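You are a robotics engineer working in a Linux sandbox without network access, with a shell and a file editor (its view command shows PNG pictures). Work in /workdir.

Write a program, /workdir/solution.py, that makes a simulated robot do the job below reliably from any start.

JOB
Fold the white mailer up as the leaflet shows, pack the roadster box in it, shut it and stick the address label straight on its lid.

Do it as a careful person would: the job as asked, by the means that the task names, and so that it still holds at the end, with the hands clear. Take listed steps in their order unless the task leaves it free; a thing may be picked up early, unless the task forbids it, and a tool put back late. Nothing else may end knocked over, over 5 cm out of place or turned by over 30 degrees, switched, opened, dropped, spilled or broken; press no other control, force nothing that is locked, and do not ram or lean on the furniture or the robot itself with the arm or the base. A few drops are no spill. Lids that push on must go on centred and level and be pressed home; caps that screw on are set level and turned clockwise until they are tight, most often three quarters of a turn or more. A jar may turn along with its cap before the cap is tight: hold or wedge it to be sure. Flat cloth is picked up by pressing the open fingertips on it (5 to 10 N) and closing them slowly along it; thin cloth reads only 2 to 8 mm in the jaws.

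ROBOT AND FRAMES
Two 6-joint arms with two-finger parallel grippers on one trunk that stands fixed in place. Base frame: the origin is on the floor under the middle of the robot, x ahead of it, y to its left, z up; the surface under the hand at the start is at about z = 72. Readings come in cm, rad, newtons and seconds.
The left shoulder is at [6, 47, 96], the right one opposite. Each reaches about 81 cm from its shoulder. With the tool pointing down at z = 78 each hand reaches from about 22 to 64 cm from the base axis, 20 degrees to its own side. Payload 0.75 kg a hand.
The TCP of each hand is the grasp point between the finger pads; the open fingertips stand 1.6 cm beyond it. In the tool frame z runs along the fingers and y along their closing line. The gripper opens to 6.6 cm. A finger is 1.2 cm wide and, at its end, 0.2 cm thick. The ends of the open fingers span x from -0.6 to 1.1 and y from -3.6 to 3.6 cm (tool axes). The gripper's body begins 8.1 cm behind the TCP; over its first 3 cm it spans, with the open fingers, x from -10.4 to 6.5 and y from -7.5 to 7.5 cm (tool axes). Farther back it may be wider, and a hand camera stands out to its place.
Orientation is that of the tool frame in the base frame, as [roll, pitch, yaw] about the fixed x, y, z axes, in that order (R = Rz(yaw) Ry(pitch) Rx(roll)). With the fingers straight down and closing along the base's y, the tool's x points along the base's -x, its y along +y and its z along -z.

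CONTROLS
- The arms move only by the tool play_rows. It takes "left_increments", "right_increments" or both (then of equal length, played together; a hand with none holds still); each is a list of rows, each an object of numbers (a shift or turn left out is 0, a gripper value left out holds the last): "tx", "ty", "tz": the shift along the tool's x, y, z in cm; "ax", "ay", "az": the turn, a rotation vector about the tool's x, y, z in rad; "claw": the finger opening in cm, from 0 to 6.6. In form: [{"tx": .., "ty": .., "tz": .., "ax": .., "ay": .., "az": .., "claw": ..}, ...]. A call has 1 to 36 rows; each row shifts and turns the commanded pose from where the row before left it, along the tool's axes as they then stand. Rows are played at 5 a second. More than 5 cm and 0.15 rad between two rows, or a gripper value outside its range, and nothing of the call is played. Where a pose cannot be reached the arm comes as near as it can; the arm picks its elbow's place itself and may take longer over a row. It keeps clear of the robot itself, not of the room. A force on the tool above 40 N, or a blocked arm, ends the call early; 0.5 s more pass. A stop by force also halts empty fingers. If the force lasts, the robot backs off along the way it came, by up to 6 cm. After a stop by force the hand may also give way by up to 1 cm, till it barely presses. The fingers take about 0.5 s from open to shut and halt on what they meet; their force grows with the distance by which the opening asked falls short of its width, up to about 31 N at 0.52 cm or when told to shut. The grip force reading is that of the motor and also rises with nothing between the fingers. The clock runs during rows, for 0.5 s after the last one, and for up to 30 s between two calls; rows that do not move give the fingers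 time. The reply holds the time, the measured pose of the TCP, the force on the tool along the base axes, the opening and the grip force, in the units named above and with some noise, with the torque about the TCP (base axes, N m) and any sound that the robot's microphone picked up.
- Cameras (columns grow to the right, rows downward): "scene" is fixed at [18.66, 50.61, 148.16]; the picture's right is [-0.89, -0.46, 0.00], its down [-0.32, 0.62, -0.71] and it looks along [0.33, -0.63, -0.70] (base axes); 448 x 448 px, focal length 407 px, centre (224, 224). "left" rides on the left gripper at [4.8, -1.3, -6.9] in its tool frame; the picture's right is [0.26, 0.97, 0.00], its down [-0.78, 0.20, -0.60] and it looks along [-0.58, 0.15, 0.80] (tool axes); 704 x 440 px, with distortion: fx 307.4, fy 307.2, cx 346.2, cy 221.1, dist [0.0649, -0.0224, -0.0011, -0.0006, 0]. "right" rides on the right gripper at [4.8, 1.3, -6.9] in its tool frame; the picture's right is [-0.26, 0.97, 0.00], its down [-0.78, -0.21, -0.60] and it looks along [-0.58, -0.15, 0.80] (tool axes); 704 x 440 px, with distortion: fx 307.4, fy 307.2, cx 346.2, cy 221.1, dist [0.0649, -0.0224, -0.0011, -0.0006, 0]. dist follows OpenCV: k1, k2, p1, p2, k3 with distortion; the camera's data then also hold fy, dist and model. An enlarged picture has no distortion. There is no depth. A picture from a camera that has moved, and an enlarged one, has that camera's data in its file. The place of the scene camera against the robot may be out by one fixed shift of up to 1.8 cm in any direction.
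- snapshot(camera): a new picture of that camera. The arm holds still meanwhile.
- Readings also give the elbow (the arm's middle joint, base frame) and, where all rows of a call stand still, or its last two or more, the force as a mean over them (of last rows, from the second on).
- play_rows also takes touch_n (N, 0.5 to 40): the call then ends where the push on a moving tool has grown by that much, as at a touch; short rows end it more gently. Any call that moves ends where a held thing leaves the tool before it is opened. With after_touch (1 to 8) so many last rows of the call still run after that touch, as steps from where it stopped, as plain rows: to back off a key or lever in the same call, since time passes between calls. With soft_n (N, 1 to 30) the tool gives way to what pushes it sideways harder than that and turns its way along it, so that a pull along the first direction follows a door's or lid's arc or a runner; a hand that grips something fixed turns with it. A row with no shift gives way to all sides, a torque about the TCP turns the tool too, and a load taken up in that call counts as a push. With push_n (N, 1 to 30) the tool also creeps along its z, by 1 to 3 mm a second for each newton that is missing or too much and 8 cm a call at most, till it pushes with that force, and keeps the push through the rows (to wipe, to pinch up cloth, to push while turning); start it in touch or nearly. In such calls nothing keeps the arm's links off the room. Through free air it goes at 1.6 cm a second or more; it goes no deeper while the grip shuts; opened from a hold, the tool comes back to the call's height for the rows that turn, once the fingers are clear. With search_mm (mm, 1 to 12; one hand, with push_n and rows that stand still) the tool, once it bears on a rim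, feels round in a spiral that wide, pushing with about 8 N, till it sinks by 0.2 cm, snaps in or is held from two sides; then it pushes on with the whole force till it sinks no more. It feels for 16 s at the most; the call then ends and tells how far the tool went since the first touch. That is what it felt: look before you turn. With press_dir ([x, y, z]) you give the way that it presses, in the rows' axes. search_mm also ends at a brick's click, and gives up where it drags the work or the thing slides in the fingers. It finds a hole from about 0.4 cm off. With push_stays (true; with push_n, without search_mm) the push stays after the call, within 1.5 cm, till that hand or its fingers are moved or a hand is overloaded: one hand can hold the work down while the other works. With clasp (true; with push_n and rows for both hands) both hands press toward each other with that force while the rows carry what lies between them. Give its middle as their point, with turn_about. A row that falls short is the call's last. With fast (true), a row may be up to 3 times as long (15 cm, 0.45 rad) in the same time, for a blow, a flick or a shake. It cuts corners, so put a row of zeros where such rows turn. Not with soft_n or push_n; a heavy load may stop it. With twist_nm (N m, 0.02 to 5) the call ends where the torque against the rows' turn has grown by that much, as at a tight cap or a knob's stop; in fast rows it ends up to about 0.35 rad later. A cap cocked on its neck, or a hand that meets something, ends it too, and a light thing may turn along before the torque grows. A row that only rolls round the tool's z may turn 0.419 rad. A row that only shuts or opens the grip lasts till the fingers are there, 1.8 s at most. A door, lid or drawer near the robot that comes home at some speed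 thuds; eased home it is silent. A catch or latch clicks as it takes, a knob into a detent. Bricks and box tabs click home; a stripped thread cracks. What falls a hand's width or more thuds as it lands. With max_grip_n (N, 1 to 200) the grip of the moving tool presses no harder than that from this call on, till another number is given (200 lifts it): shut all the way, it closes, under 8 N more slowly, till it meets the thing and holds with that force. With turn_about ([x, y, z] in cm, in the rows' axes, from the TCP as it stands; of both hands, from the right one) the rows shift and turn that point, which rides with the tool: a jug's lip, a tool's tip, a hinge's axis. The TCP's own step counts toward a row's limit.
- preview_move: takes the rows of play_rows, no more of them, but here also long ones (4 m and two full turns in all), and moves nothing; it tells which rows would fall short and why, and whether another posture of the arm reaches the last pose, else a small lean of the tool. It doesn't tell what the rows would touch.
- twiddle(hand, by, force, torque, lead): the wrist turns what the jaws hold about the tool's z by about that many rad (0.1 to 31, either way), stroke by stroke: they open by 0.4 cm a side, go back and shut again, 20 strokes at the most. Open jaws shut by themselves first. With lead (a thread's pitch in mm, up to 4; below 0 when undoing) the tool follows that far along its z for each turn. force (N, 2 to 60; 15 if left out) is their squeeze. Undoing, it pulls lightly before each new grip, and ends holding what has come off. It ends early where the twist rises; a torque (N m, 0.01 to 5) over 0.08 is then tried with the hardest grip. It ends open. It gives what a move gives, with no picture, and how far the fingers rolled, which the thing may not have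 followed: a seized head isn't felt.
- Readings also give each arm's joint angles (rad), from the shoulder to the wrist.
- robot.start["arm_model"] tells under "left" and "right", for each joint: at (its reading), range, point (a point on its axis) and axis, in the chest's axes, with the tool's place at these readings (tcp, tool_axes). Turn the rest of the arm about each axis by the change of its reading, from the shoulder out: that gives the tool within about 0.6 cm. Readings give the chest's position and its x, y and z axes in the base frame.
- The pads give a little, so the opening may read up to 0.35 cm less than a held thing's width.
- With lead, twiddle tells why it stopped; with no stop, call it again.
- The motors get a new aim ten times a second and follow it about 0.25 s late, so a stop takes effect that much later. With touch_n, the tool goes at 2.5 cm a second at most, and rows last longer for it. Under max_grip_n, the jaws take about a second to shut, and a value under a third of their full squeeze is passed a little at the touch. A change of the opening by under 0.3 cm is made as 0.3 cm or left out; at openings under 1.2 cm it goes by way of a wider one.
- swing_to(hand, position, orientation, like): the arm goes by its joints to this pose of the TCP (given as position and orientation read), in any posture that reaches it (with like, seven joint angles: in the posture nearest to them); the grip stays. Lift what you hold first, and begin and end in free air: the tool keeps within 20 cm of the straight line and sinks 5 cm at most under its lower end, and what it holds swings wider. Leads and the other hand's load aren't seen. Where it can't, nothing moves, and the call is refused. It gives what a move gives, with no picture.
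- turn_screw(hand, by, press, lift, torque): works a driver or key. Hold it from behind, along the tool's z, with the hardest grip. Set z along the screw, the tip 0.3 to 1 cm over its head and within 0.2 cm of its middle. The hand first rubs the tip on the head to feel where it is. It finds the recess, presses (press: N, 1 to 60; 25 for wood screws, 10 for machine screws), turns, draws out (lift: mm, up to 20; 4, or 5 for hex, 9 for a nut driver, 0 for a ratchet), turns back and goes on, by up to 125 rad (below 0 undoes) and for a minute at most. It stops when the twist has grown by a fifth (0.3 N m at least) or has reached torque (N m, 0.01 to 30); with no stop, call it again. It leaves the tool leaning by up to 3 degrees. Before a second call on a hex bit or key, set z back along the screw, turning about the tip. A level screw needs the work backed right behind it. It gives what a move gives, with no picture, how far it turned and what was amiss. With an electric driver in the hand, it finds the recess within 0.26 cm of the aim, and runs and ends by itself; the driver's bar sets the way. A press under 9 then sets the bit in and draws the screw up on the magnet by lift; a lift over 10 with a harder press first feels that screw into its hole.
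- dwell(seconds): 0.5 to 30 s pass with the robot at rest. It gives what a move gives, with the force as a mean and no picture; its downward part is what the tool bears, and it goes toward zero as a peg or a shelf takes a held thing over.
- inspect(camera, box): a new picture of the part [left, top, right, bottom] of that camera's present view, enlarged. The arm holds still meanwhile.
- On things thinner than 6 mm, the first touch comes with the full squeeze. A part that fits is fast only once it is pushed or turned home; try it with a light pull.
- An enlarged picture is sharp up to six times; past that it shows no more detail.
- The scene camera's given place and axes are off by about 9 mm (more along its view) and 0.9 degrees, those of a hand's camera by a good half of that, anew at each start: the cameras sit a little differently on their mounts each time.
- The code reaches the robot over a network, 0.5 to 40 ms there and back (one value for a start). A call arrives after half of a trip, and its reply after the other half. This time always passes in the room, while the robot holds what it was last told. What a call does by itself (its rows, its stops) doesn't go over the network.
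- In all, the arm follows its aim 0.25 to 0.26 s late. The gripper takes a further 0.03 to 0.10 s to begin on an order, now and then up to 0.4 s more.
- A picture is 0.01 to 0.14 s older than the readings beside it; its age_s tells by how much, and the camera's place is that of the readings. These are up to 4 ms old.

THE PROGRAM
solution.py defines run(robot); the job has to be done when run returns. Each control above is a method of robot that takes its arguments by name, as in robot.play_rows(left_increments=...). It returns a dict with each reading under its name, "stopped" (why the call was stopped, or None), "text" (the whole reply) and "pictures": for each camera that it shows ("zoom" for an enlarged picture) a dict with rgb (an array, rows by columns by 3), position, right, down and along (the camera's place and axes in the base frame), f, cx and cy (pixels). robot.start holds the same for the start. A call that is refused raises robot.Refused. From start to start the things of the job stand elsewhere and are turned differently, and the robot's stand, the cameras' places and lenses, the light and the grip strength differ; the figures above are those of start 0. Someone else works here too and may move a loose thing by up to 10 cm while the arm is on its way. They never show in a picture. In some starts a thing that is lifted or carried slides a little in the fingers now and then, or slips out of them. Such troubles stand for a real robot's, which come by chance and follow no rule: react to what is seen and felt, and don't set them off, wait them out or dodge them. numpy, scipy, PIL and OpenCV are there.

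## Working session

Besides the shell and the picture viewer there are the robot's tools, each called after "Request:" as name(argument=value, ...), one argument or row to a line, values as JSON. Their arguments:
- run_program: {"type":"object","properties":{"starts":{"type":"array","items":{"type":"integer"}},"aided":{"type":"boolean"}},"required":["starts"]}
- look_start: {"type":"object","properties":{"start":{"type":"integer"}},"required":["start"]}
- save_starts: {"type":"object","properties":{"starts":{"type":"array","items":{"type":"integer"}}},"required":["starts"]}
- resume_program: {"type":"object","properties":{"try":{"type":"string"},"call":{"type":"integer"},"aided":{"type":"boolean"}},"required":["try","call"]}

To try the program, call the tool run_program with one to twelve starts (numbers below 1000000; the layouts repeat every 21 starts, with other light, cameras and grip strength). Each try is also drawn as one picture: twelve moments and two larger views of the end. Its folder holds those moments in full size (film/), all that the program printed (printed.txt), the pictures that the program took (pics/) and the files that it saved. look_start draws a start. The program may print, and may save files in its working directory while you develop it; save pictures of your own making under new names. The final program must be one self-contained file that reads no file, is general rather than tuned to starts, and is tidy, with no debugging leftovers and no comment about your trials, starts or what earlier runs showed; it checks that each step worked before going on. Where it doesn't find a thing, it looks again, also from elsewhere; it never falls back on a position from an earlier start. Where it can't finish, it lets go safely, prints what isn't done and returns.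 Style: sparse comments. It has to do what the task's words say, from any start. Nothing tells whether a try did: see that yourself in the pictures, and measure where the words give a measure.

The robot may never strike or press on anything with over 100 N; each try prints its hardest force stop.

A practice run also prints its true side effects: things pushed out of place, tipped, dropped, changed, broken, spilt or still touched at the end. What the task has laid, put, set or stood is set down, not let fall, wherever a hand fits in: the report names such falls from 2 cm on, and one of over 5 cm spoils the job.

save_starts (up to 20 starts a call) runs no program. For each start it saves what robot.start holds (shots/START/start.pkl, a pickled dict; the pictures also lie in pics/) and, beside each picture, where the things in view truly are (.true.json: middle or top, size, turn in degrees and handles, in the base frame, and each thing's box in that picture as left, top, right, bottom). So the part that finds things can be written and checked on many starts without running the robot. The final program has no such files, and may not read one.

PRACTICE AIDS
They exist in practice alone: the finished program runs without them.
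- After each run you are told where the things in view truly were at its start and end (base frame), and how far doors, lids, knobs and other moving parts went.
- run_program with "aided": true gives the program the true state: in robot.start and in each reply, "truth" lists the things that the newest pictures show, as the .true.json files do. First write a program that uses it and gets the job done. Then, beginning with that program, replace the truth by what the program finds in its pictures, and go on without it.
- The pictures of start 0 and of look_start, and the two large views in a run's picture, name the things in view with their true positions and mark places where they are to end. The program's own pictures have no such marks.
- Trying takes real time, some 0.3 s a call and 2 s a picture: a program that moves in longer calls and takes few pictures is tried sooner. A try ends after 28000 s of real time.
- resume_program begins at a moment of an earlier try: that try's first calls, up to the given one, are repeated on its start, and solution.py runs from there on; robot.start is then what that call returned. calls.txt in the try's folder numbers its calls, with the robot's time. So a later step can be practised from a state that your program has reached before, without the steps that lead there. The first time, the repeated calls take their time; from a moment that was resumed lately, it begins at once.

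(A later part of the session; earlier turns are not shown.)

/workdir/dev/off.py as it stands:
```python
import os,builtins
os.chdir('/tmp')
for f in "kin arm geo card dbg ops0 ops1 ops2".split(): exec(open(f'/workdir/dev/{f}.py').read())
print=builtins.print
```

```bash
cd /workdir; cat src/b_rig.py src/c_card.py
```

```text
class Rig:
    """Moves both arms. A waypoint is (place, axes, opening, force); what is left out stays, except the force."""
    def __init__(s, robot):
        s.robot = robot; s.height = 0; s.heard = ""
        s.arm = {hand: Arm(hand, robot.start) for hand in SIDE}
    def call(s, name, **arguments):
        try: reply = getattr(s.robot, name)(**arguments)
        except s.robot.Refused as refusal: raise Trouble(f"refused: {refusal}") from None
        for arm in s.arm.values(): arm.read(reply)
        s.heard += reply["text"]
        return reply
    def dwell(s, seconds): s.call("dwell", seconds=seconds)
    def spread(s, paths, speed):
        """Cuts the legs of the paths into steps of equal time; also tells to which leg each step belongs."""
        now = {hand: (*s.arm[hand].goal, s.arm[hand].claw, s.arm[hand].push) for hand in paths}
        steps = {hand: [] for hand in paths}; legs = []
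        for leg in range(max(map(len, paths.values()))):
            then = {}; count = 1
            for hand, path in paths.items():
                given = [*path[min(leg, len(path) - 1)], None, None, None]
                then[hand] = [old if new is None else new for old, new in zip([*now[hand][:3], ZERO], given)]
                (p0, R0, _, f0), (p1, R1, _, f1) = now[hand], then[hand]
                need = max(5 * norm(p1 - p0) / speed, np.degrees(norm(rotvec(R0.T @ R1))) / min(5.5, .8 * speed), norm(f1 - f0) / max(4, speed))
                count = max(count, int(np.ceil(need - 1e-6)))
            for hand in paths:
                (p0, R0, w0, f0), (p1, R1, w1, f1) = now[hand], then[hand]; turn = rotvec(R0.T @ R1)
                steps[hand] += [(p0 + (p1 - p0) * k, R0 @ rot(turn * k), w0 + (w1 - w0) * k, f0 + (f1 - f0) * k) for k in np.arange(1, count + 1) / count]
            now = then; legs += [leg] * count
        return steps, legs
    def lead(s, arm, steps):
        """The commands that make a soft arm follow these steps and press with their forces, and its state after them."""
        q, run, preload = arm.wanted, arm.run, arm.preload; ahead = arm.ordered - q - preload
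        orders = [(*forward(arm.hand, arm.ordered), arm.claw)]
        for p, R, claw, force in steps:
            new = arm.solve(p, R, q)
            if new is None or leeway(new) < 0: raise Trouble(f"the {arm.hand} hand cannot reach {p.round()}")
            load = jacobian(arm.hand, new + arm.errors[:6]).T @ force / STIFFNESS
            step = new - q + (load - preload) * (np.abs(load) > np.abs(preload)); q, preload = new, load
            run = np.where(step * run < -1e-12, step, run + step)
            ahead = ahead + np.clip(-arm.lag(q, run) - ahead, -.03, .03) * np.clip(np.abs(run) / .003, 0, 1)
            orders.append((*forward(arm.hand, q + ahead + preload), claw))
        return orders, dict(wanted=q, ordered=q + ahead + preload, run=run, goal=(p, R), claw=claw, push=force, preload=preload)
    def move(s, paths, speed=5., wait=0, free=False, carry=False, **options):
        steps, legs = s.spread(paths, speed); legs += legs[-1:] * wait
        plans = {hand: s.lead(s.arm[hand], steps[hand] + steps[hand][-1:] * wait) for hand in paths}
        rows = {hand: [] for hand in paths}; leg_of_row = []
        for i, leg in enumerate(legs):
            changes = {}
            for hand, (orders, _) in plans.items():
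                (p0, R0, _), (p1, R1, claw) = orders[i:i + 2]; changes[hand] = R0.T @ (p1 - p0), rotvec(R0.T @ R1), np.clip(claw, 0, OPEN)
            count = 1 + int(max(max(norm(shift) / 4.8, norm(turn) / .14) for shift, turn, _ in changes.values())); leg_of_row += [leg] * count
            for hand, (shift, turn, claw) in changes.items():
                rows[hand] += [row(*rot(-turn * k / count) @ shift / count, *turn / count, claw) for k in range(count)]
        for first in range(0, len(leg_of_row), 36):
            reply = s.call("play_rows", **{hand + "_increments": rows[hand][first:first + 36] for hand in rows}, **options); why = reply["stopped"]
            if why and not carry and "left the tool" in why:
                at = re.search(r"row (\d+)", why); leg = leg_of_row[min(first + (int(at[1]) - 1 if at else 0), len(leg_of_row) - 1)]
                s.take_up(paths)
                return s.move({hand: path[min(leg, len(path) - 1):] for hand, path in paths.items()}, speed, wait, free, **options)
            if why or "out of reach" in reply["text"]: raise Trouble(why or "a pose was out of reach")
        for hand, (_, state) in plans.items():
            arm = s.arm[hand]; vars(arm).update(state)
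            if norm(arm.pose()[0] - arm.goal[0]) > (1.5 if free else 3.5): raise Trouble(f"the {hand} hand did not get there")
            if free: arm.learn()
    def take_up(s, moving):
        """A stop resets both arms' commands, so a hand that was holding has to press again."""
        for hand, arm in s.arm.items():
            goal, push = arm.goal, arm.push; s.sync(hand)
            if hand not in moving and push.any(): s.move({hand: [(*goal, None, push)]})
    def touch(s, hand, way, most, force=3., speed=1.5):
        """Moves straight on till the tool meets something, and tells whether it did."""
        arm = s.arm[hand]; R = forward(hand, arm.ordered)[1]; count = int(np.ceil(5 * most / speed))
        why = s.call("play_rows", **{hand + "_increments": [row(*R.T @ way * most / count)] * count}, touch_n=force)["stopped"]
        if why and "as was asked" not in why: raise Trouble(why)
        run = arm.q - arm.wanted; arm.settle(arm.q, arm.q - arm.lag(arm.q, run), run)
        return bool(why)
    def jaws(s, hand, claw, rows=1, **options):
        s.arm[hand].claw = claw
        if s.call("play_rows", **{hand + "_increments": [dict(claw=claw)] * rows}, **options)["stopped"]: s.take_up([hand])
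    def swing(s, hand, q, splits=2):
        arm = s.arm[hand]; run = q - arm.q; ordered = q - arm.lag(q, run); p, R = forward(hand, ordered)
        try: reply = s.call("swing_to", hand=hand, position=p.tolist(), orientation=Rotation.from_matrix(R).as_euler("xyz").tolist(), like=np.insert(ordered, 2, 0).tolist())
        except Trouble:
            if not splits: raise
            s.swing(hand, (q + arm.q) / 2, splits - 1)
            return s.swing(hand, q, splits - 1)
        if reply["stopped"]: raise Trouble(reply["stopped"])
        arm.settle(q, ordered, run)
    def sync(s, hand): s.swing(hand, s.arm[hand].q, 0)
    def aloft(s, hand, q):
        """The posture above this one in which the wrist can turn without sweeping anything."""
        arm = s.arm[hand]; p, R = arm.pose(q); wrist = p - (HAND + TIP[2]) * R[:, 2] - shoulder(hand)
        rise = max(0, max(10, s.height + 2) - wrist[2]); flat = wrist * [1, 1, 0]
        shift = rise * UP - flat * max(0, 1 - np.sqrt(57 ** 2 - (wrist[2] + rise) ** 2) / norm(flat)) * (rise > 0)
        for k in np.linspace(0, 1, 9)[1:]:
            new = arm.solve(p + k * shift, R, q)
            if new is not None: q = np.clip(new, LIMITS[0] + .05, LIMITS[1] - .05)
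        return q
    def travel(s, hand, q, claw=None):
        """Up, over by the joints, and down."""
        arm = s.arm[hand]; here = s.aloft(hand, arm.q); there = s.aloft(hand, q)
        if norm(arm.pose(here)[0] - arm.pose()[0]) > 2: s.swing(hand, here)
        if norm(arm.pose(there)[0] - arm.pose(q)[0]) > 2: s.swing(hand, there)
        if claw is not None and abs(claw - arm.claw) > .05: s.jaws(hand, claw, max_grip_n=200)
        s.swing(hand, q)
    def goto(s, hand, path, speed=10, then=()):
        """Travels to the first waypoint, in a posture that also suits those after it, and follows the path."""
        arm = s.arm[hand]; cost, q = arm.posture([*path, *then])
        if q is None or leeway(q) < 0: raise Trouble(f"the {hand} hand cannot reach {path[-1][0].round()}")
        s.travel(hand, q, path[0][2]); arm.goal = path[0][:2]
        if path[1:]: s.move({hand: path[1:]}, speed, free=True)
    def home(s, *hands):
        for hand in hands: s.goto(hand, [(np.array([26, -38 * SIDE[hand], 95.]), DOWN, None)])
    def leave(s, hand, back=6, up=0):
        p, R = s.arm[hand].goal; p = p - R[:, 2] * back
        s.move({hand: [(p,), (p + up * UP,)]}, 15)
    def bear(s, hand, force):
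        s.sync(hand); s.move({hand: [(*s.arm[hand].goal, None, -force * UP)]}, 4)
    def let_go(s, hand, back, up=0, opening=4):
        s.move({hand: [s.arm[hand].pose()]}, 8); s.jaws(hand, opening, max_grip_n=200); s.leave(hand, back, up)
    def room(s, hand, q):
        """How far the open hand is from the other arm, the robot's platform and the things on the table."""
        other = s.arm[OTHER[hand]]; own = np.vstack(hand_parts(*s.arm[hand].pose(q), OPEN))[::5]
        platform = np.maximum(own[:, 0] - 18, own[:, 2] - 84).min(); leaflet = np.maximum(58 - own[:, 0], own[:, 2] - 100).min()
        return min(cdist(own, np.vstack(other.parts(other.q, other.claw))[::3]).min() - 3, platform, leaflet, own[:, 2].min() - TABLE - max(8, s.height))
    def watch(s, hand, target, toward, by, far=30, roll=None):
        """Takes a picture of a place, from as near to the asked direction as the arm can get."""
        arm = s.arm[hand]; sight = arm.mount[1] @ [0, -sin(18), cos(18)]; options = []
        for swerve, tip, turn, more in grid([0, -25, 25], [0, -12, 12], np.arange(0, 360, 30), [0, 5]):
            back = slant(by + tip, toward + swerve); R = tool(back, slant(90, turn)) @ tool(-sight, U).T
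            cost, q = arm.posture([(target + (far + more) * back - R @ arm.mount[0], R)])
            if q is None or leeway(q) < .1: continue
            cost += np.abs(q - arm.q)[3:].sum() / 2 if roll is None else 6 * abs(q[5] - roll)
            options.append((cost + abs(swerve) * sin(by) / 5 + abs(tip) / 5 + more / 2, q))
        for _, q in sorted(options, key=lambda option: option[0]):
            if s.room(hand, q) > 1.5:
                s.travel(hand, q, OPEN)
                return s.picture(hand)
        raise Trouble(f"the {hand} hand finds no place to look from")
    def picture(s, hand): return View(s, hand, s.call("snapshot", camera=hand)["pictures"][hand])
def row(*values): return dict(zip(("tx", "ty", "tz", "ax", "ay", "az", "claw"), map(float, values)))

"#The mailer, in its own axes: u along its length, v toward the lid, and up"
CARD = .28
def symmetric(half): return half + [(-u, v) for u, v in half[::-1]]
def cut_blank():
    """Each panel's parent, a point on its crease, the crease's direction and the outline."""
    panels = {"base": (None, ZERO, U, symmetric([(8.83, -5.26), (8.83, 5.26)])),
              "front": ("base", -5.26 * V, -U, symmetric([(0, -8.92), (.54, -9.06), (.93, -9.46), (1.08, -10), (8.5, -10), (8.5, -5.26)])[:-1]),
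              "back": ("base", 5.26 * V, U, symmetric([(8.5, 5.26), (8.5, 10.07)])),
              "lid": ("back", 10.07 * V, U, symmetric([(7.71, 10.07), (7.71, 20.22)])),
              "flap": ("lid", 20.22 * V, U, symmetric([(7.18, 20.22), (7.18, 22.3), (6.9, 23.32), (6.1, 24.05), (5.1, 24.3)]))}
    for hand, side in SIDE.items():
        for name, parent, outline in (
                ("front ear", "front", [(8.5, -9.8), (10.8, -9.62), (13.17, -8.17), (13.17, -5.87), (12.75, -5.5), (8.5, -5.5)]),
                ("back ear", "back", [(8.5, 5.5), (12.75, 5.5), (13.17, 5.87), (13.17, 8.17), (10.8, 9.6), (8.5, 9.78)]),
                ("wing", "lid", [(7.71, 10.26), (8.55, 10.48), (9.28, 11.02), (9.93, 11.82), (11.48, 14.6), (11.48, 18.13), (7.71, 19.47)]),
                ("outer", "base", [(8.83, -5.3), (13.63, -5.3), (13.63, 5.3), (8.83, 5.3)]),
                ("top", hand + " outer", [(13.63, -4.9), (14.31, -4.9), (14.31, 4.9), (13.63, 4.9)]),
                ("inner", hand + " top", [(14.31, -4.9), (18.68, -4.6), (18.68, 4.6), (14.31, 4.9)])):
            panels[f"{hand} {name}"] = parent, side * outline[0][0] * U, -side * V, [(side * u, v) for u, v in outline[::side]]
    return panels
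PANELS = cut_blank()
CREASES = list(PANELS)[1:]
def placed(folds):
    """Each panel's turn and shift from the flat blank."""
    out = {"base": (np.eye(3), ZERO)}
    for name in CREASES:
        parent, at, axis, _ = PANELS[name]; R, t = out[parent]; hinge = at + UP * CARD / 2; Q = rot(axis * np.radians(folds.get(name, 0)))
        out[name] = R @ Q, R @ (hinge - Q @ hinge) + t
    return out
def spot(folds, name, u, v, z=0):
    R, t = placed(folds)[name]
    return R @ [u, v, z] + t
def within(name, points):
    outline = np.array(PANELS[name][3]); along = np.roll(outline, -1, 0) - outline
    if name == "front": return (np.abs(points[:, :2] - [0, -7.63]) < [8.5, 2.37]).all(1)
    return (along[:, 0] * (points[:, 1:2] - outline[:, 1]) >= along[:, 1] * (points[:, :1] - outline[:, 0])).all(1)
def tip_at(p, R, opening, side):
    """Where the middle between the tips has to be for the finger on that side to have its tip at p."""
    return np.array(p, float) - R[:, 1] * np.sign(R[:, 1] @ side) * opening / 2
def against(folds, name, u, v, R, opening=0, side=None, depth=4):
    """Where the tool has to be for a finger to bear on a panel's outer face with its tip over (u, v)."""
    Q, t = placed(folds)[name]; middle = ZERO if side is None else tip_at(ZERO, R, opening, side)
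    fingers = np.vstack([finger(k, opening, depth) for k in ((-1, 1) if side is None else [np.sign(R[:, 1] @ side)])])
    points = (fingers @ R.T + middle) @ Q + [u, v, 0]
    return Q @ [u, v, -max(points[within(name, points), 2], default=0)] + t + middle
class Frame:
    """Turns waypoints given in a thing's axes for the right hand into waypoints for either hand, mirrored for the left."""
    def __init__(s, pose, hand):
        s.R = rz(pose[2]) @ np.diag([SIDE[hand], 1, 1]); s.t = np.array([pose[0], pose[1], TABLE]); s.flip = np.diag([1, SIDE[hand], 1])
    def __call__(s, p, R=None, claw=None, force=ZERO): return s.R @ p + s.t, None if R is None else s.R @ R @ s.flip, claw, s.R @ force
    def local(s, p): return s.R.T @ (p - s.t)
```

```bash
cd /workdir; cat src/d_see.py; cat src/off.py
```

```text
"#Seeing"
DIRECTIONS = 12
class View:
    """A hand camera's picture with its place, what the robot hides in it, and its edges by direction."""
    def __init__(s, rig, hand, picture):
        s.arm = rig.arm[hand]; s.q = s.arm.q; s.lens = picture; s.eye, s.axes = s.arm.camera(s.q)
        s.rgb = picture["rgb"].astype(np.float32); hidden = np.zeros(s.rgb.shape[:2], np.uint8); other = rig.arm[OTHER[hand]]
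        for part in s.arm.parts(s.q, s.arm.width)[:2] + other.parts(other.q, other.width):
            part = part[(part - s.eye) @ s.axes[:, 2] > 1.5]
            if len(part): cv2.fillConvexPoly(hidden, cv2.convexHull(np.int32(s.project(part))), 1)
        hidden[:1] = hidden[-1:] = hidden[:, :1] = hidden[:, -1:] = 1
        s.free = cv2.distanceTransform(1 - hidden, cv2.DIST_L2, 3) > 7
        light = cv2.GaussianBlur(np.log(s.rgb + 15), (0, 0), .7); light = 2 * light - light.mean(2, keepdims=True)
        x, y = np.meshgrid(*[np.arange(-5., 6)] * 2); edges = []; mean = np.full((1, 3), 1 / 3)
        for a in np.arange(DIRECTIONS) * 180 / DIRECTIONS:
            line = np.exp(-(x * cos(a) + y * sin(a)) ** 2 / .5 - (y * cos(a) - x * sin(a)) ** 2 / 18); line[line < .05] = 0
            smooth = cv2.filter2D(light, -1, line / line.sum()); sobel = np.outer([1, 2, 1], [-1, 0, 1]) / 8
            across, along = [cv2.sqrt(cv2.transform(cv2.filter2D(smooth, -1, sobel * cos(b) + sobel.T * sin(b)) ** 2, mean)) for b in (a, a + 90)]
            edge = np.maximum(0, across - along / 2); edges.append(np.maximum(0, edge - .6 * cv2.blur(edge, (13, 13))))
        s.edges = np.array(edges); s.supports = {}
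    def project(s, points):
        d = (points - s.eye) @ s.axes; depth = np.maximum(d[..., 2], .5); x, y = d[..., 0] / depth, d[..., 1] / depth
        k1, k2, p1, p2, _ = s.lens["dist"]; r2 = np.minimum(x * x + y * y, 2); k = 1 + k1 * r2 + k2 * r2 * r2
        x, y = x * k + 2 * p1 * x * y + p2 * (r2 + 2 * x * x), y * k + p1 * (r2 + 2 * y * y) + 2 * p2 * x * y
        return np.clip(np.stack([s.lens["f"] * x + s.lens["cx"], s.lens["fy"] * y + s.lens["cy"]], -1) - .5, -9000, 9000)
    def pixel(s, at): return np.clip(np.rint(at[..., 1]).astype(int), 0, s.free.shape[0] - 1), np.clip(np.rint(at[..., 0]).astype(int), 0, s.free.shape[1] - 1)
    def trace(s, points, tangents):
        """Where bits of edge lie in the picture, their normals, direction bins and lengths in pixels."""
        at = s.project(points); step = s.project(points + tangents / 2) - s.project(points - tangents / 2); length = norm(step) + 1e-9
        bins = np.rint(np.arctan2(step[..., 0], -step[..., 1]) / np.pi * DIRECTIONS).astype(int) % DIRECTIONS
        return at, step[..., ::-1] * [-1, 1] / length[..., None], bins, np.minimum(length, 8) * s.free[s.pixel(at)]
    def support(s, slack):
        """How much more of an edge there is within so many pixels than chance would give."""
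        if slack not in s.supports:
            disc = cv2.getStructuringElement(cv2.MORPH_ELLIPSE, (2 * slack + 1,) * 2)
            near = [cv2.GaussianBlur(cv2.dilate(e ** 2 / (e ** 2 + .025 ** 2), disc), (0, 0), .4 + slack / 2) for e in s.edges]
            s.supports[slack] = np.array([n - .25 - .5 * cv2.blur(n, (41, 41)) for n in near])
        return s.supports[slack]
    def snap(s, points, tangents, weights, reach):
        """The likeliest edge across each bit of edge: its place, the normal and a weight."""
        at, normals, bins, lengths = s.trace(points, tangents); offsets = np.arange(-2 * reach, 2 * reach + .1, .5); each = np.arange(len(at))
        line = at[:, None] + offsets[:, None] * normals[:, None]
        found = map_coordinates(s.edges, [bins[:, None] + 0 * offsets, line[..., 1], line[..., 0]], order=1) * s.free[s.pixel(line)]
        before, here, after = found[:, :-2], found[:, 1:-1], found[:, 2:]
        merit = here / (here + .04) * (here >= before) * (here > after) * np.exp(-(offsets[1:-1] / reach) ** 2 / 2); best = merit.argmax(1)
        before, here, after = before[each, best], here[each, best], after[each, best]
        offset = offsets[best + 1] + np.clip((after - before) / (2 * here - before - after + 1e-9), -1, 1) / 4
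        return at + offset[:, None] * normals, normals, weights * lengths / 8 * (merit.max(1) > 0) * here ** 2 / (here ** 2 + .025 ** 2)
    def paleness(s):
        """1 where a lit pixel has the colour of card, -1 where that of the table, 0 where it cannot be told."""
        rgb = cv2.GaussianBlur(s.rgb, (0, 0), 1.2) + 5; blue = np.log(rgb[..., 2] / rgb[..., 0])
        lit = s.free & (rgb[..., 0] > .5 * np.percentile(rgb[s.free, 0], 85)); wood, card = np.percentile(blue[lit], [7, 93])
        return lit * np.clip(5 * (blue - (wood + card) / 2) / max(.3, card - wood), -1, 1)
    def border(s, image, points, tangents, reach):
        """Like snap, for where an image turns from 1 inside an outline to -1 outside."""
        at, normals, _, lengths = s.trace(points, tangents); offsets = np.arange(-reach, reach + 1)
        total = np.cumsum(image[s.pixel(at[:, None] + offsets[:, None] * normals[:, None])], 1); peak = total.max(1)
        return at + offsets[total.argmax(1), None] * normals, normals, lengths / 8 * np.clip(np.minimum(peak, peak - total[:, -1]) / 5 - .4, 0, 1)
    def flatten(s, image, z, xs, ys):
        """An image of the picture's size laid on a level plane; 0 where the plane is not seen."""
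        at = s.project(grid(xs, ys, [z])).reshape(len(xs), len(ys), 2)
        return np.float32((image * s.free)[s.pixel(at)])
def outline_bits(outline, step=.5):
    """The middles of short bits of an outline, and the bits as vectors."""
    corners = np.c_[outline, np.zeros(len(outline))]; middles, bits = [], []
    for a, b in zip(corners, np.roll(corners, -1, 0)):
        count = max(1, round(norm(b - a) / step)); middles += [a + (b - a) * (k + .5) / count for k in range(count)]; bits += [(b - a) / count] * count
    return np.array(middles), np.array(bits)
class Mailer:
    """The mailer's edges for a state, which holds x, y and yaw and the angle of each crease."""
    def __init__(s):
        s.bits = {}
        for name, (_, _, _, outline) in PANELS.items():
            points, bits = outline_bits(outline); outward = np.cross(unit(bits), UP)
            if name == "base":
                for u, v in grid([-8.08, 8.08], [-2.65, 2.65]):
                    slot, across = outline_bits(np.array([(-.23, -1.05), (-.23, 1.05), (.23, 1.05), (.23, -1.05)]) + [u, v])
                    points, bits, outward = np.r_[points, slot], np.r_[bits, across], np.r_[outward, np.cross(unit(across), UP)]
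            crease = np.full(len(points), "", object)
            for other in PANELS:
                if other != name and (PANELS[other][0] == name or PANELS[name][0] == other):
                    crease[within(other, points + .08 * outward)] = other if PANELS[other][0] == name else name
            s.bits[name] = np.r_[points, points + CARD * UP], np.r_[bits, bits], np.r_[outward, outward], np.r_[crease, crease]
    def frames(s, state):
        Z = rz(state["yaw"])
        return {name: (Z @ R, Z @ t + [state["x"], state["y"], TABLE]) for name, (R, t) in placed(state).items()}
    def edges(s, state):
        frames = s.frames(state)
        return np.vstack([s.bits[name][0] @ R.T + t for name, (R, t) in frames.items()]), np.vstack([s.bits[name][1] @ R.T for name, (R, _) in frames.items()])
    def shown(s, state, eye):
        """How surely each bit of edge shows from there."""
        frames = s.frames(state); weights = []; owners = []
        for name, (R, t) in frames.items():
            points, _, outward, crease = s.bits[name]; toward = unit(R.T @ (eye - t) - points)
            facing = toward[:, 2] * np.sign(points[:, 2] - CARD / 2) > 0; rim = (toward * outward).sum(1) > .15
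            weight = np.where(facing, 1, .5 * rim)
            for other in set(crease) - {""}: weight[crease == other] *= np.clip((abs(state[other]) - 20) / 80, 0, .6)
            weights.append(weight); owners += [name] * len(points)
        weights = np.concatenate(weights); live = np.flatnonzero(weights); points = s.edges(state)[0][live]; owners = np.array(owners)[live]
        for name, (R, t) in frames.items():
            local = (points - t) @ R; ray = unit(R.T @ (eye - t) - local)
            for face in (0, CARD):
                far = (face - local[:, 2]) / (ray[:, 2] + 1e-9); behind = np.flatnonzero((far > .25) & (owners != name))
                weights[live[behind[within(name, local[behind] + far[behind, None] * ray[behind])]]] = 0
        return weights
MAILER = Mailer()
def evidence(shape, state, views, slack=1):
    """The length of the shape's edges that the pictures bear out, less what they don't, and the whole length in view."""
    points, tangents = shape.edges(state); total = whole = 0
    for view in views:
        at, _, bins, lengths = view.trace(points, tangents); lengths = lengths * shape.shown(state, view.eye)
        total += lengths @ view.support(slack)[(bins, *view.pixel(at))]; whole += lengths.sum()
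    return total, whole
def slide_over(shape, state, views, reach, turn, step, slack):
    """The place and yaw near the state's that the pictures bear out best."""
    shifts = grid(*[np.arange(-reach, reach + .01, step)] * 2, [0]); weights = [shape.shown(state, view.eye) for view in views]; best = -np.inf, state
    for yaw in state["yaw"] + np.linspace(-turn, turn, 2 * int(turn / step / 5) + 1):
        points, tangents = shape.edges(state | dict(yaw=yaw)); total = 0
        for view, weight in zip(views, weights):
            some = np.flatnonzero(weight)[::2]; _, _, bins, lengths = view.trace(points[some], tangents[some])
            pixel = view.pixel(view.project(points[some] + shifts[:, None]))
            total = total + (view.support(slack)[(bins, *pixel)] * view.free[pixel]) @ (weight[some] * np.where(lengths > 0, lengths, 4))
        x, y, _ = shifts[total.argmax()]
        if total.max() > best[0]: best = total.max(), state | dict(x=state["x"] + x, y=state["y"] + y, yaw=yaw)
    return best[1]
def refine(shape, state, doubts, views, reaches=(4, 3, 2, 1.5, 1.5)):
    """Fits the named parts of a state to the edges nearby; doubts tells how far off each may be."""
    names = list(doubts); scale = np.array(list(doubts.values()), float); first = np.array([state[name] for name in names]); state = dict(state)
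    for reach in reaches:
        points, tangents = shape.edges(state); nudged = np.array([shape.edges(state | {name: state[name] + .01 * doubts[name]})[0] for name in names]); terms = []
        for view in views:
            weights = shape.shown(state, view.eye); live = weights > 0; at = view.project(points[live])
            goal, normals, weights = view.snap(points[live], tangents[live], weights[live], reach)
            terms.append((((view.project(nudged[:, live]) - at) * normals).sum(2).T / .01, ((goal - at) * normals).sum(1), weights))
        slopes, misses, weights = map(np.concatenate, zip(*terms)); off = ([state[name] for name in names] - first) / scale; step = 0 * off
        for _ in range(4):
            trust = weights / (1 + (2 * (misses - slopes @ step) / reach) ** 2) / 4
            step = np.linalg.solve(slopes.T * trust @ slopes + np.eye(len(names)), slopes.T @ (trust * misses) - off)
        state.update(zip(names, first + (off + step) * scale))
    return state
def best_match(score, xs, ys, patches, yaws):
    """Where weighted outlines fit a score map best, as the share of a perfect fit and the pose."""
    step = xs[1] - xs[0]; half = int(max(norm(np.array(outline)).max() + rim for outline, rim, _ in patches) / step) + 1; best = -1, None
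    for yaw in yaws:
        pattern = np.zeros((2 * half + 1,) * 2, np.float32)
        for outline, rim, weight in patches:
            corners = [np.int32(np.rint(((np.array(outline) @ rz(yaw)[:2, :2].T)[:, ::-1] / step + half) * 16))]
            cv2.fillPoly(pattern, corners, weight, shift=4)
            if rim: cv2.polylines(pattern, corners, True, weight, int(2 * rim / step), shift=4)
        fit = cv2.filter2D(score, -1, pattern, borderType=cv2.BORDER_CONSTANT) / np.abs(pattern).sum(); i, j = np.unravel_index(fit.argmax(), fit.shape)
        if fit[i, j] > best[0]: best = fit[i, j], dict(x=xs[i], y=ys[j], yaw=yaw)
    return best
FLAT = dict.fromkeys(CREASES, 0.)
def find_blank(view):
    xs, ys = np.arange(8, 68, .4), np.arange(-55, 45, .4); outlines = [panel[3] for panel in PANELS.values()]
    patches = [(outline, 2.5, -2) for outline in outlines] + [(outline, 0, 1) for outline in outlines]
    share, pose = best_match(view.flatten(view.paleness(), TABLE, xs, ys), xs, ys, patches, range(-180, 180, 4))
    return FLAT | pose if share > .25 else None
def sight_blank(view, state):
    """Moves the view's camera to where it sees the flat blank as it does; gives that place in the blank's axes, or None."""
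    points, tangents = MAILER.edges(state); live = MAILER.shown(state, view.eye) > .9; points, tangents = points[live], tangents[live]; pale = view.paleness()
    def misses(change):
        view.eye, view.axes = eye + change[:3], rot(change[3:]) @ axes
        return ((view.project(points) - goal) * normals).sum(1)
    for reach in (50, 50, 35, 25, 15, 10, 4, 3, 2, 1.5, 1.5):
        goal, normals, weights = view.border(pale, points, tangents, reach) if reach > 5 else view.snap(points, tangents, 1, reach)
        eye, axes = view.eye, view.axes; change = np.zeros(6)
        first = misses(change); slopes = np.column_stack([(misses(nudge) - first) / 1e-4 for nudge in 1e-4 * np.eye(6)])
        for _ in range(5):
            trust = weights / (1 + (3 * (first + slopes @ change) / reach) ** 2); certainty = slopes.T * trust @ slopes + np.diag([1, 1, 1, 900, 900, 900]) * reach
            change = -np.linalg.solve(certainty, slopes.T @ (trust * first))
        good = (np.abs(misses(change)) < 1.2) & (weights > .1)
    if good.sum() < max(70, .6 * (view.trace(points, tangents)[3] > 0).sum()): return None
    Z = rz(state["yaw"]); both = np.kron(np.eye(2), Z)
    spread = both.T @ np.linalg.inv(certainty) @ both * 2 + np.diag([.05, .05, .05, .002, .002, .002]) ** 2
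    return view.arm, view.q, Z.T @ (view.eye - [state["x"], state["y"], TABLE]), Z.T @ view.axes, np.linalg.inv(np.linalg.cholesky(spread))
ERROR_SIZES = np.r_[np.radians([2, 2, 2, 4, 3, 3]), [.6] * 3, np.radians([.6] * 3), [.35] * 3, np.radians([.6] * 3)]
def calibrate(arms, layouts):
    """Fits the arms' errors and the blank's poses to the sightings; layouts pairs each pose with those made of it."""
    def misses(x):
        for arm, errors in zip(arms, x[:36].reshape(2, 18)): arm.errors = errors * ERROR_SIZES
        out = [x[:36] / 2]
        for (px, py, yaw), (_, sightings) in zip(x[36:].reshape(-1, 3), layouts):
            for arm, q, eye, axes, whiten in sightings:
                p, R = arm.camera(q); miss = whiten @ np.r_[rz(-yaw) @ (p - [px, py, TABLE]) - eye, cv2.Rodrigues(rz(-yaw) @ R @ axes.T)[0][:, 0]]
                out.append(miss / (1 + miss @ miss / 30) ** .25)
        return np.concatenate(out)
    x = np.concatenate([arm.errors / ERROR_SIZES for arm in arms] + [[state[k] for k in ("x", "y", "yaw")] for state, _ in layouts])
    x = least_squares(misses, x, ftol=1e-5).x; left = misses(x)[36:]
    for pose, (state, _) in zip(x[36:].reshape(-1, 3), layouts): state.update(zip(("x", "y", "yaw"), pose))
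    for arm in arms: arm.goal = arm.pose(arm.wanted)
    return norm(left.reshape(-1, 6))
import glob, pickle, json, time, sys, os
from PIL import Image
for _f in sorted(glob.glob('/workdir/src/[a-f]_*.py')): exec(compile(open(_f).read(), _f, 'exec'))
np.set_printoptions(precision=2, suppress=True, linewidth=200)
class Dummy:
    def __init__(s, st): s.start = st
def draw(view, shape, state, z=1, col=(255, 0, 0), im=None):
    if im is None: im = cv2.resize(np.uint8(255 * (view.rgb / 255) ** .7 * np.where(view.free, 1, .6)[..., None] + np.where(view.free, 0, 1)[..., None] * [0, 0, 60]), None, fx=z, fy=z, interpolation=cv2.INTER_CUBIC)
    P, T = shape.edges(state); w = shape.shown(state, view.eye)
    for p, k in zip(view.project(P[w > 0]), w[w > 0]): cv2.circle(im, tuple(np.int32(((p + .5) * z - .5) * 16)), 10, col if k > .55 else (0, 255, 255), -1, cv2.LINE_AA, 4)
    return im
def sheet(ims, cols, h=None):
    if h: ims = [cv2.resize(i, (i.shape[1] * h // i.shape[0], h), interpolation=cv2.INTER_AREA) for i in ims]
    ims = ims + [0 * ims[0]] * (-len(ims) % cols); Image.fromarray(np.vstack([np.hstack(ims[k:k + cols]) for k in range(0, len(ims), cols)])).save('/workdir/v/a.png')
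```

```bash
cd /workdir/dev; for f in ops0 ops1 ops2 ops3; do echo "#### $f"; cat $f.py; done
```

```text
#### ops0
def home(g, *hands):
    for h in hands: g.goto(h, [(np.array([30, -32 * SIDE[h], 93.]), DOWN)])
def approach(g, m, p, R, w, back=4, up=4):
    h = m.h
    p = np.array(p, float); hi = p - R[:, 2] * back; hi2 = hi + UP * up
    g.goto(h, [m(hi2, R, w), m(hi, R), m(p, R)], 12)
def hover(g, m, u, v, by=35, az=0, w=6.6):
    R = lean(by, az); p = np.array([u, v, .28 + low(R)])
    approach(g, m, p + UP, R, w, 0, 6)
def press(g, h, force=23):
    g.sync(h); p = g.arm[h].goal[0] * [1, 1, 0] + UP * (72.28 + low(g.arm[h].goal[1]))
    g.move(**{h: [(p,), (p, None, None, -force * UP)]}, speed=4, free=False)
def unhold(g, h):
    a = g.arm[h]; p, R = a.pose()
    g.move(**{h: [(p + 3 * UP, R), (p + 11 * UP, R)]}, speed=20)
def leave(g, h, by=6, up=10):
    p, R = g.arm[h].goal
    g.move(**{h: [(p - R[:, 2] * by,), (p - R[:, 2] * by + up * UP,)]}, speed=15)
def wallpt(sv, u, r, a, off=0):
    return np.array([u, sv * (5.26 + r * C(a) + off * S(a)), .14 + r * S(a) - off * C(a)])
#### ops1
def about(axis, a): return rv(unit(axis) * np.radians(a))
def turned(p, R, centre, axis, a):
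    Q = about(axis, a); return Q @ (np.array(p, float) - centre) + centre, Q @ R
def shut(g, h, at, force=200):
    g.arm[h].claw = 0
    g.move(**{h: [at]}, speed=2, free=False, wait=3, max_grip_n=9)
    g.move(**{h: [at]}, free=False, wait=2, max_grip_n=force)
def pry(g, d, m, o, E, n, path, cam, tilt=8, G=6, w=5.5, speed=5, hold=None):
    h = m.h; E = np.array([*E, 0.]); arm = g.arm[h]
    R = tool(C(tilt) * UP + S(tilt) * n, cam)
    approach(g, m, tipat(E + n * .5 + UP * .9, R, w, n), R, w, 0); print(gap(g, h, [arm.goal]))
    if not g.touch(h, -UP, 2): print("no table")
    rep(g, m, n, f"land"); p = arm.goal[0]; out = m(n)[0] - m(ZERO)[0]
    (hold or press)(g, o.h, 20); d.at(o.h, "holder")
    F = -G * out
    g.jaws(h, w - 1.2, 2); rep(g, m, n, f"push")
    g.move(**{h: [(p, None, None, F - 2 * UP)]}, speed=3, free=False); rep(g, m, n, f"load")
    g.move(**{h: [(p + m(x)[0] - m(ZERO)[0], None, None, F + UP) for x in path]}, speed=speed, free=False); rep(g, m, n, f"lift")
def rod(g, d, m, o, sv, top, then=()):
    h = m.h; arm = g.arm[h]
    pry(g, d, m, o, (13.17, 6.9 * sv), U, [4.67 * np.array([C(a) - 1, 0, S(a)]) for a in (13, 26, 40)], -V)
    d.shot('pried', at=m([10, 7 * sv, 0])[0], w=50)
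    p = arm.goal[0]; out = m(U)[0] - m(ZERO)[0]
    arm.claw = 6.6; g.move(**{h: [(p + out + UP,), (p + 3 * out + 3 * UP,)]}, max_grip_n=200, free=False)
    R = tool([C(33), 0, S(33)], -V)
    def at(p, f=ZERO): return m(tipat(p, R, 6.6, -UP), R, 6.6, f)
    def arc(a, F=0, u=7.3):
        r = np.interp(a, [10, 35], [3.5, 3.9])
        return at(wallpt(sv, u, r, a, .14) + [0, sv * .6, 0], F * np.array([0, -sv * S(a), C(a)]))
    g.goto(h, [at([16, sv * 8.4, 4])], then=then); g.move(**{h: [at([14.3, sv * 8.5, .8])]}, speed=8)
    g.move(**{h: [at([13.3, sv * 8.6, .55]), at([11, sv * 9.3, .5])]}, speed=4); rep(g, m, -UP, "low")
    path = [at([9, sv * 9.3, .5]), arc(11, 4, 8.5), arc(16, 6, 7.8), arc(22, 7, 7)] + [arc(a, 7) for a in np.linspace(35, top, 4)]; print(gap(g, h, path))
    g.move(**{h: path}, speed=4, free=False); d.at(h); d.shot("rod", w=90)
    if then: return
    g.move(**{h: [arc(a) for a in np.linspace(top, top / 2 - 8, 4)[1:]]}, speed=6, free=False)
    leave(g, h, 7, 5)
def front(g, d, m, o, to):
    h = m.h; arm = g.arm[h]; hinge = np.array([8.5, -5.26, .14])
    R = tool(UP, -U); p = np.array([10.3, -5.26, 1.9])
    def edge(a, w, z=None): return m([10.3, -5.3 - 4.5 * C(a) + w / 2, z or max(.8, 4.5 * S(a) - 2.3)], R, w)
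    g.goto(h, [edge(0, 4.8, 7)])
    g.move(**{h: [edge(0, 4.8, .9)]}, speed=7)
    g.move(**{h: [edge(a, 4.8) for a in (35, 48, 60, 72)]}, speed=3, free=False); d.shot("arc", cam=h)
    shut(g, h, m(p, R, 0)); d.at(h); d.shot("pinched", cam=h)
    unhold(g, o.h); home(g, o.h); d.shot("free")
    def at(m, a): return m(*turned(p - UP * .5 * min(1, max(a, 0) / 20), R, hinge, -U, a), 0)
    g.move(**{h: [at(m, a) for a in (10, 20, 30, 40, 48)]}, speed=5, free=False); d.at(h); d.shot(f"over", at=m(hinge)[0], w=70)
    g.took(g.robot.dwell(seconds=25))
    g.move(**{h: [at(m, a) for a in (40, 25, 10, -5)]}, speed=7, free=False)
    g.move(**{h: [at(Side(to, m.sign), -5)]}, speed=5, free=False)
    arm.claw = 4; g.move(**{h: [arm.goal[:1]]}, free=False, wait=2); leave(g, h, 6, 3); d.shot("done", cam=h)
def back(g, d, m, o):
    h = m.h; arm = g.arm[h]; hinge = np.array([0, 5.26, .14])
    rod(g, d, m, o, 1, 64); d.shot("left", w=70, at=m([8, 7, 3])[0])
def back2(g, d, m, o):
    h = m.h; arm = g.arm[h]; hinge = np.array([0, 5.26, .14])
    R = tool([.35, -.25, 1], -U); n = np.array([0, -S(28), C(28)]); p = np.array([12.3, 6.3, .55])
    g.goto(h, [m(p + 6 * n, R, 0)]); print(gap(g, h, [m(p, R, 0)]))
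    g.move(**{h: [m(p + 2.5 * n), m(p), m(p, None, None, -4 * UP)]}, speed=5, free=False, wait=5); d.at(h); d.shot("press", w=70, at=m([8, 7, 3])[0])
    g.move(**{h: [m(p + 4 * n), m(p + 4 * n + [4, 0, 4])]}, speed=15); d.shot("flat", w=70, at=m([8, 7, 3])[0])
    def pose(a, lid=None, drift=0, off=0, w=6.6, u=6.5, F=0, tilt=30, raised=0):
        lid = a if lid is None else lid
        rad = np.array([0, C(lid), S(lid)]); nrm = np.array([0, -S(lid), C(lid)])
        R = tool(C(tilt) * (C(raised) * U + S(raised) * nrm) + S(tilt) * rad, -rad)
        return m(tipat(hinge + U * u - V * drift + 4.81 * np.array([0, C(a), S(a)]) + rad * 5.7 - nrm * (off + .14), R, w, -nrm), R, w, F * nrm - UP * np.interp(a, [90, 110], [0, 9]))
    over = [(75, 75, .4), (90, 90, 1.1), (105, 105, 2), (115, 115, 2.8), (125, 123, 3.3), (135, 128, 3.4), (141, 125, 3.4)]
    path = [pose(15, off=1.6, u=13.5, raised=33), pose(15, off=1.6, u=10, raised=33), pose(20, off=.5, u=7.5, raised=28), pose(35, u=6.5, raised=14, F=1), pose(50, F=2), pose(60, w=2.5, F=2)]
    g.goto(h, path[:1], then=path + [pose(*x) for x in over]); print(gap(g, h, path))
    for x in path[1:]: g.move(**{h: [x]}, speed=7, free=False); d.at(h)
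    d.shot("out", w=90)
    shut(g, h, pose(62, None, 0, -.14, 0)); d.at(h); d.shot("pinched", cam=h)
    if arm.width < .08: raise Stopped("missed")
    unhold(g, o.h); home(g, o.h); d.shot("free", w=90)
    for A in (over[:3], over[3:4], over[4:5], over[5:6], over[6:]):
        path = [pose(*a, -.14, 0) for a in A]; print(gap(g, h, path))
        g.move(**{h: path}, speed=6, free=False); d.at(h); d.shot(f"{A[-1]}", w=90)
    g.took(g.robot.dwell(seconds=25))
    for a in ((138, 100, 3.4), (135, 85, 3.4), (105, 70, 2.5), (82, 68, 2)): g.move(**{h: [pose(*a, -.14, 0)]}, speed=8, free=False); d.at(h); d.shot("back", w=90)
    arm.claw = 4; g.move(**{h: [arm.goal[:1]]}, free=False, wait=2); leave(g, h, 8, 3); d.shot("done", cam=h); home(g, h); d.shot("done", w=90)
#### ops2
def finger(R, w, side, depth=8):
    """Points along the edges of one finger (or both, for side None), from the middle between the tips."""
    ks = (-1, 1) if side is None else (np.sign(R[:, 1] @ side),)
    return np.array([[x * min(.6 + .33 * s, 2.7), k * (w / 2 + (min(.2 + .42 * s, 2.5) if t else .085 * s)), -s] for k in ks for s in np.arange(0, depth, .15) for x in (-1, 0, 1) for t in (0, 1)]) @ R.T
def against(folds, name, u, v, R, w=0, side=None, depth=4):
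    """Where the tool has to be for a finger to bear on a panel's outer face with its tip over (u, v)."""
    Q, t = placed(folds)[name]; tip = ZERO if side is None else -tipat(ZERO, R, w, side)
    P = (finger(R, w, side, depth) - tip) @ Q + [u, v, 0]; outline = np.array(PANELS[name][3], np.float32)
    on = [p[2] for p in P if cv2.pointPolygonTest(outline, (float(p[0]), float(p[1])), False) >= 0]
    return Q @ [u, v, -max(on, default=0)] + t - tip
def hold(g, d, m, to=None):
    h = m.h; R = tool([S(25), 0, C(25)], -U); p = np.array([3.2, -5.26, 1.8])
    def edge(a, w, z=None): return m([3.2 + ((z or 1.8) - 1.8) * .47, -5.4 - 4.74 * C(a) + w / 2, z or 1.8], R, w)
    g.goto(h, [edge(50, 5, 8)]); g.move(**{h: [edge(50, 5)]}, speed=8)
    g.move(**{h: [edge(a, 4) for a in (70, 84)]}, speed=3, free=False)
    shut(g, h, m(p, R, 0)); d.at(h)
    if to: g.move(**{h: [Side(to, m.sign)(p, R)]}, speed=5, free=False)
def bear(g, h, force=15):
    g.sync(h); p = g.arm[h].goal[0]
    g.move(**{h: [(p, None, None, -force * UP)]}, speed=4, free=False)
def ear(g, d, m, sv):
    h = m.h; name = "RBE" if sv > 0 else "RFE"; wall = "BW" if sv > 0 else "FW"; w = 5.5 if sv > 0 else 0
    def at(e, a, rho=3, up=0):
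        R = tool([np.interp(e, [10, 100], [.42, .1]), np.interp(e, [10, 100], [0, -.1]), 1] if sv > 0 else [.1, 0, 1], -U)
        return m(against({wall: a if sv > 0 else 90, name: e}, name, 8.5 + rho, sv * 7.5, R, w, V if w else None) - R[:, 2] * up, R, w)
    path = [at(-15, 74, 3.3), at(10, 82), at(35, 86), at(60, 88), at(80, 88), at(100, 88), at(120, 88), at(132, 88), at(144, 88)]
    g.goto(h, [at(-15, 74, 3.8, 6)], then=path); print(gap(g, h, path))
    g.move(**{h: path[:1]}, speed=10); g.move(**{h: path[1:]}, speed=6, free=False); d.at(h); d.shot("ear", w=70)
    g.took(g.robot.dwell(seconds=12))
    g.move(**{h: [at(125, 88, 3.3), at(100, 86, 3.7), at(65, 82, 4), at(62, 82, 4, 6)]}, speed=8, free=False); d.shot("rest", w=70)
def flap(a, top): return dict(ROW=a, RWT=min(top * .7, 60 + top / 6), RIW=top - min(top * .7, 60 + top / 6))
def pryflap(g, d, m, o):
    h = m.h; E = np.array([18.68, -.8, 0])
    pry(g, d, m, o, E[:2], U, [spot(flap(*x), "RIW", *E) - E for x in ((0, 13), (0, 26), (3, 38), (8, 46))], V, hold=bear)
    d.shot('pried', at=m([12, 0, 0])[0], w=50)
    p = g.arm[h].goal[0]; out = m(U)[0] - m(ZERO)[0]
    g.move(**{h: [(p + 2 * out + UP,), (p + 5 * out + 2 * UP,)]}, max_grip_n=200, free=False); d.shot("rest", at=m([12, 0, 0])[0], w=50)
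def roll(g, d, m):
    h = m.h; arm = g.arm[h]
    def tilt(by): return tool([S(by), -.1, C(by)], V)
    def edge(a, top, out=0):
        R = tilt(12); return m(spot(flap(a, top), "RIW", 18.68, 0, .1) + R[:, 2] * 1.1 + U * (.62 + out), R, 0)
    def at(a, top, by, w=0, rho=3.2):
        R = tilt(by)
        return m(against(flap(a, top), "RIW", 14.31 + rho, 0, R, w, -U if w else None, .4), R, w)
    up = [[edge(2, 18), edge(8, 30)], [edge(20, 40), edge(36, 48)], [at(55, 54, 12), at(72, 56, 12)]]
    over = [[at(84, 60, 10, 2), at(90, 68, 8, 4)], [at(92, 80, 4, 4.6), at(92, 95, 2, 4.6)], [at(92, 115, 2, 4.3), at(92, 135, 2, 3.5)], [at(91, 150, 2, 2.8), at(90, 165, 1, 1.9)]]
    g.goto(h, [m([21, 0, 3], tilt(12), 0)], then=sum(up + over, [])); print(gap(g, h, sum(up + over, [])))
    g.move(**{h: [m([20.3, 0, .3]), m([19.3, 0, .3])]}, speed=4, free=False); d.at(h); d.shot("under", at=m([12, 0, 0])[0], w=50)
    for x in up + over: g.move(**{h: x}, speed=5, free=False); d.at(h); d.shot("roll", at=m([8, 0, 3])[0], w=50)
    d.shot("roll", cam=h)
    shut(g, h, m([8.49, 0, 1.7], tilt(0), 0), 20); d.at(h); d.shot("shut", at=m([8, 0, 3])[0], w=50)
    arm.claw = 3; g.move(**{h: [arm.goal[:1]]}, free=False, wait=2, max_grip_n=200); leave(g, h, 6, 3); d.shot("done", cam=h); d.shot("done", w=70)
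#### ops3
def backpose(m, a, w, out=0, u=7.2, r=3.0, by=60):
    rad = np.array([0, C(a), S(a)]); R = tool(S(by) * U + C(by) * rad, -rad)
    return m(np.array([u, 5.26, .14]) + r * rad - R[:, 2] * out, R, w)
def holdback(g, d, m, a, to=None):
    h = m.h
    path = [backpose(m, a, 4, 9), backpose(m, a, 4)]
    g.goto(h, path, speed=8); print(gap(g, h, path)); d.shot("around", cam=h)
    shut(g, h, backpose(m, a, 0)); d.at(h)
    g.move(**{h: [backpose(m, 91, 0)]}, speed=4, free=False)
    if to: g.move(**{h: [backpose(Side(to, m.sign), 91, 0)]}, speed=5, free=False)
def earpose(m, sv, e, a=90, rho=3.3, back=0, r=1.7):
    name = "RBE" if sv > 0 else "RFE"; wall = "BW" if sv > 0 else "FW"
    R = lean(52, np.interp(e, [0, 130], [12, -15] if sv > 0 else [3, 0]))
    return m(against({wall: a, name: e}, name, 8.5 + rho, sv * (5.26 + r), R) - R[:, 2] * back, R, 0)
def ear(g, d, m, sv, a0=90, dwell=6):
    h = m.h; at = lambda e, a, *x: earpose(m, sv, e, max(a, a0), *x)
    path = [at(-15, 74, 3.5), at(10, 82), at(35, 84), at(60, 84), at(80, 84), at(100, 84), at(120, 84), at(132, 84), at(143, 84)]
    g.goto(h, [at(-15, 74, 3.8, 5)], then=path); print(gap(g, h, path))
    g.move(**{h: path[:1]}, speed=10)
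    g.move(**{h: path[1:]}, speed=6, free=False)
    d.at(h); d.shot("ear", w=70)
    g.took(g.robot.dwell(seconds=dwell))
    g.move(**{h: [at(125, 84), at(100, 84), at(65, 82), at(62, 82, 3.3, 5)]}, speed=8, free=False)
def crease(g, d, m):
    h = m.h; R = tool([.15, -.1, 1], -U)
    def at(a, F=ZERO): return m(against(dict(FW=a), "FW", 5, -9.2, R), R, 0, F)
    g.goto(h, [m([5, -8.5, 7], R, 0)]); g.move(**{h: [at(70)]})
    g.move(**{h: [at(a, 4 * np.array([0, S(a), C(a)])) for a in (90, 105, 120, 133)] + [at(147, np.array([0, 6, -22]))]}, speed=5, free=False, wait=3); d.at(h); d.shot("over", cam=h)
    g.move(**{h: [at(a) for a in (140, 125, 110, 90, 75)]}, speed=8, free=False); leave(g, h, 6, 0)
def sweep(g, d, m, o):
    h = m.h; R = lean(50, 0)
    def at(a, top, rho=3.2): return m(against(flap(a, top), "RIW", 14.31 + rho, 0, R), R, 0)
    path = [at(18, 28), at(30, 40), at(50, 40, 3), at(75, 36, 3), at(88, 40, 3), at(90, 60, 3), at(90, 85, 3)]
    g.goto(h, [m([23, 0, 4], R, 0)], then=path); print(gap(g, h, [m([19, 0, 1.3], R, 0)] + path))
    p, Q = g.arm[o.h].pose(); tipped = turned(p, Q, m([-8.83, 0, 0])[0], m(-V)[0] - m(ZERO)[0], 6.5 * m.sign)
    g.move(**{h: [m([21, 0, 1.3])], o.h: [tipped]}, speed=6, free=False)
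    g.move(**{h: [m([18, 0, 1.3])]}, speed=6, free=False)
    g.move(**{h: [at(9, 14)] * 2, o.h: [(p, Q), (p, Q, None, -20 * UP)]}, speed=5, free=False); d.at(h); d.at(o.h); d.shot("under", at=m([8, 0, 3])[0], w=60)
    for x in (path[:2], path[2:5], path[5:]): g.move(**{h: x}, speed=6, free=False); d.at(h); d.shot("sweep", at=m([8, 0, 3])[0], w=50)
    g.move(**{h: [at(80, 55, 3), at(55, 45, 3), at(35, 35, 3)]}, speed=12, free=False); leave(g, h, 4, 0); d.shot("rest", at=m([8, 0, 3])[0], w=50)
def roll(g, d, m, v=-.6):
    h = m.h; arm = g.arm[h]
    def tilt(by): return tool([S(by), -.12, C(by)], V)
    def at(a, top, by, w=5, rho=3.0):
        R = tilt(by)
        return m(against(flap(a, top), "RIW", 14.31 + rho, v, R, w, -U, 2), R, w)
    over = [[at(60, 50, 10), at(84, 60, 8), at(90, 72, 6), at(91, 95, 3)], [at(91, 115, 2, 4.4), at(91, 135, 1, 3.4)], [at(91, 150, 1, 2.7)], [at(90, 165, 0, 1.9)]]
    g.jaws(h, 5, 1, max_grip_n=200); g.goto(h, [at(25, 40, 10)], then=sum(over, [])); print(gap(g, h, sum(over, [])))
    g.move(**{h: sum(over, [])}, speed=5, free=False); d.at(h)
```

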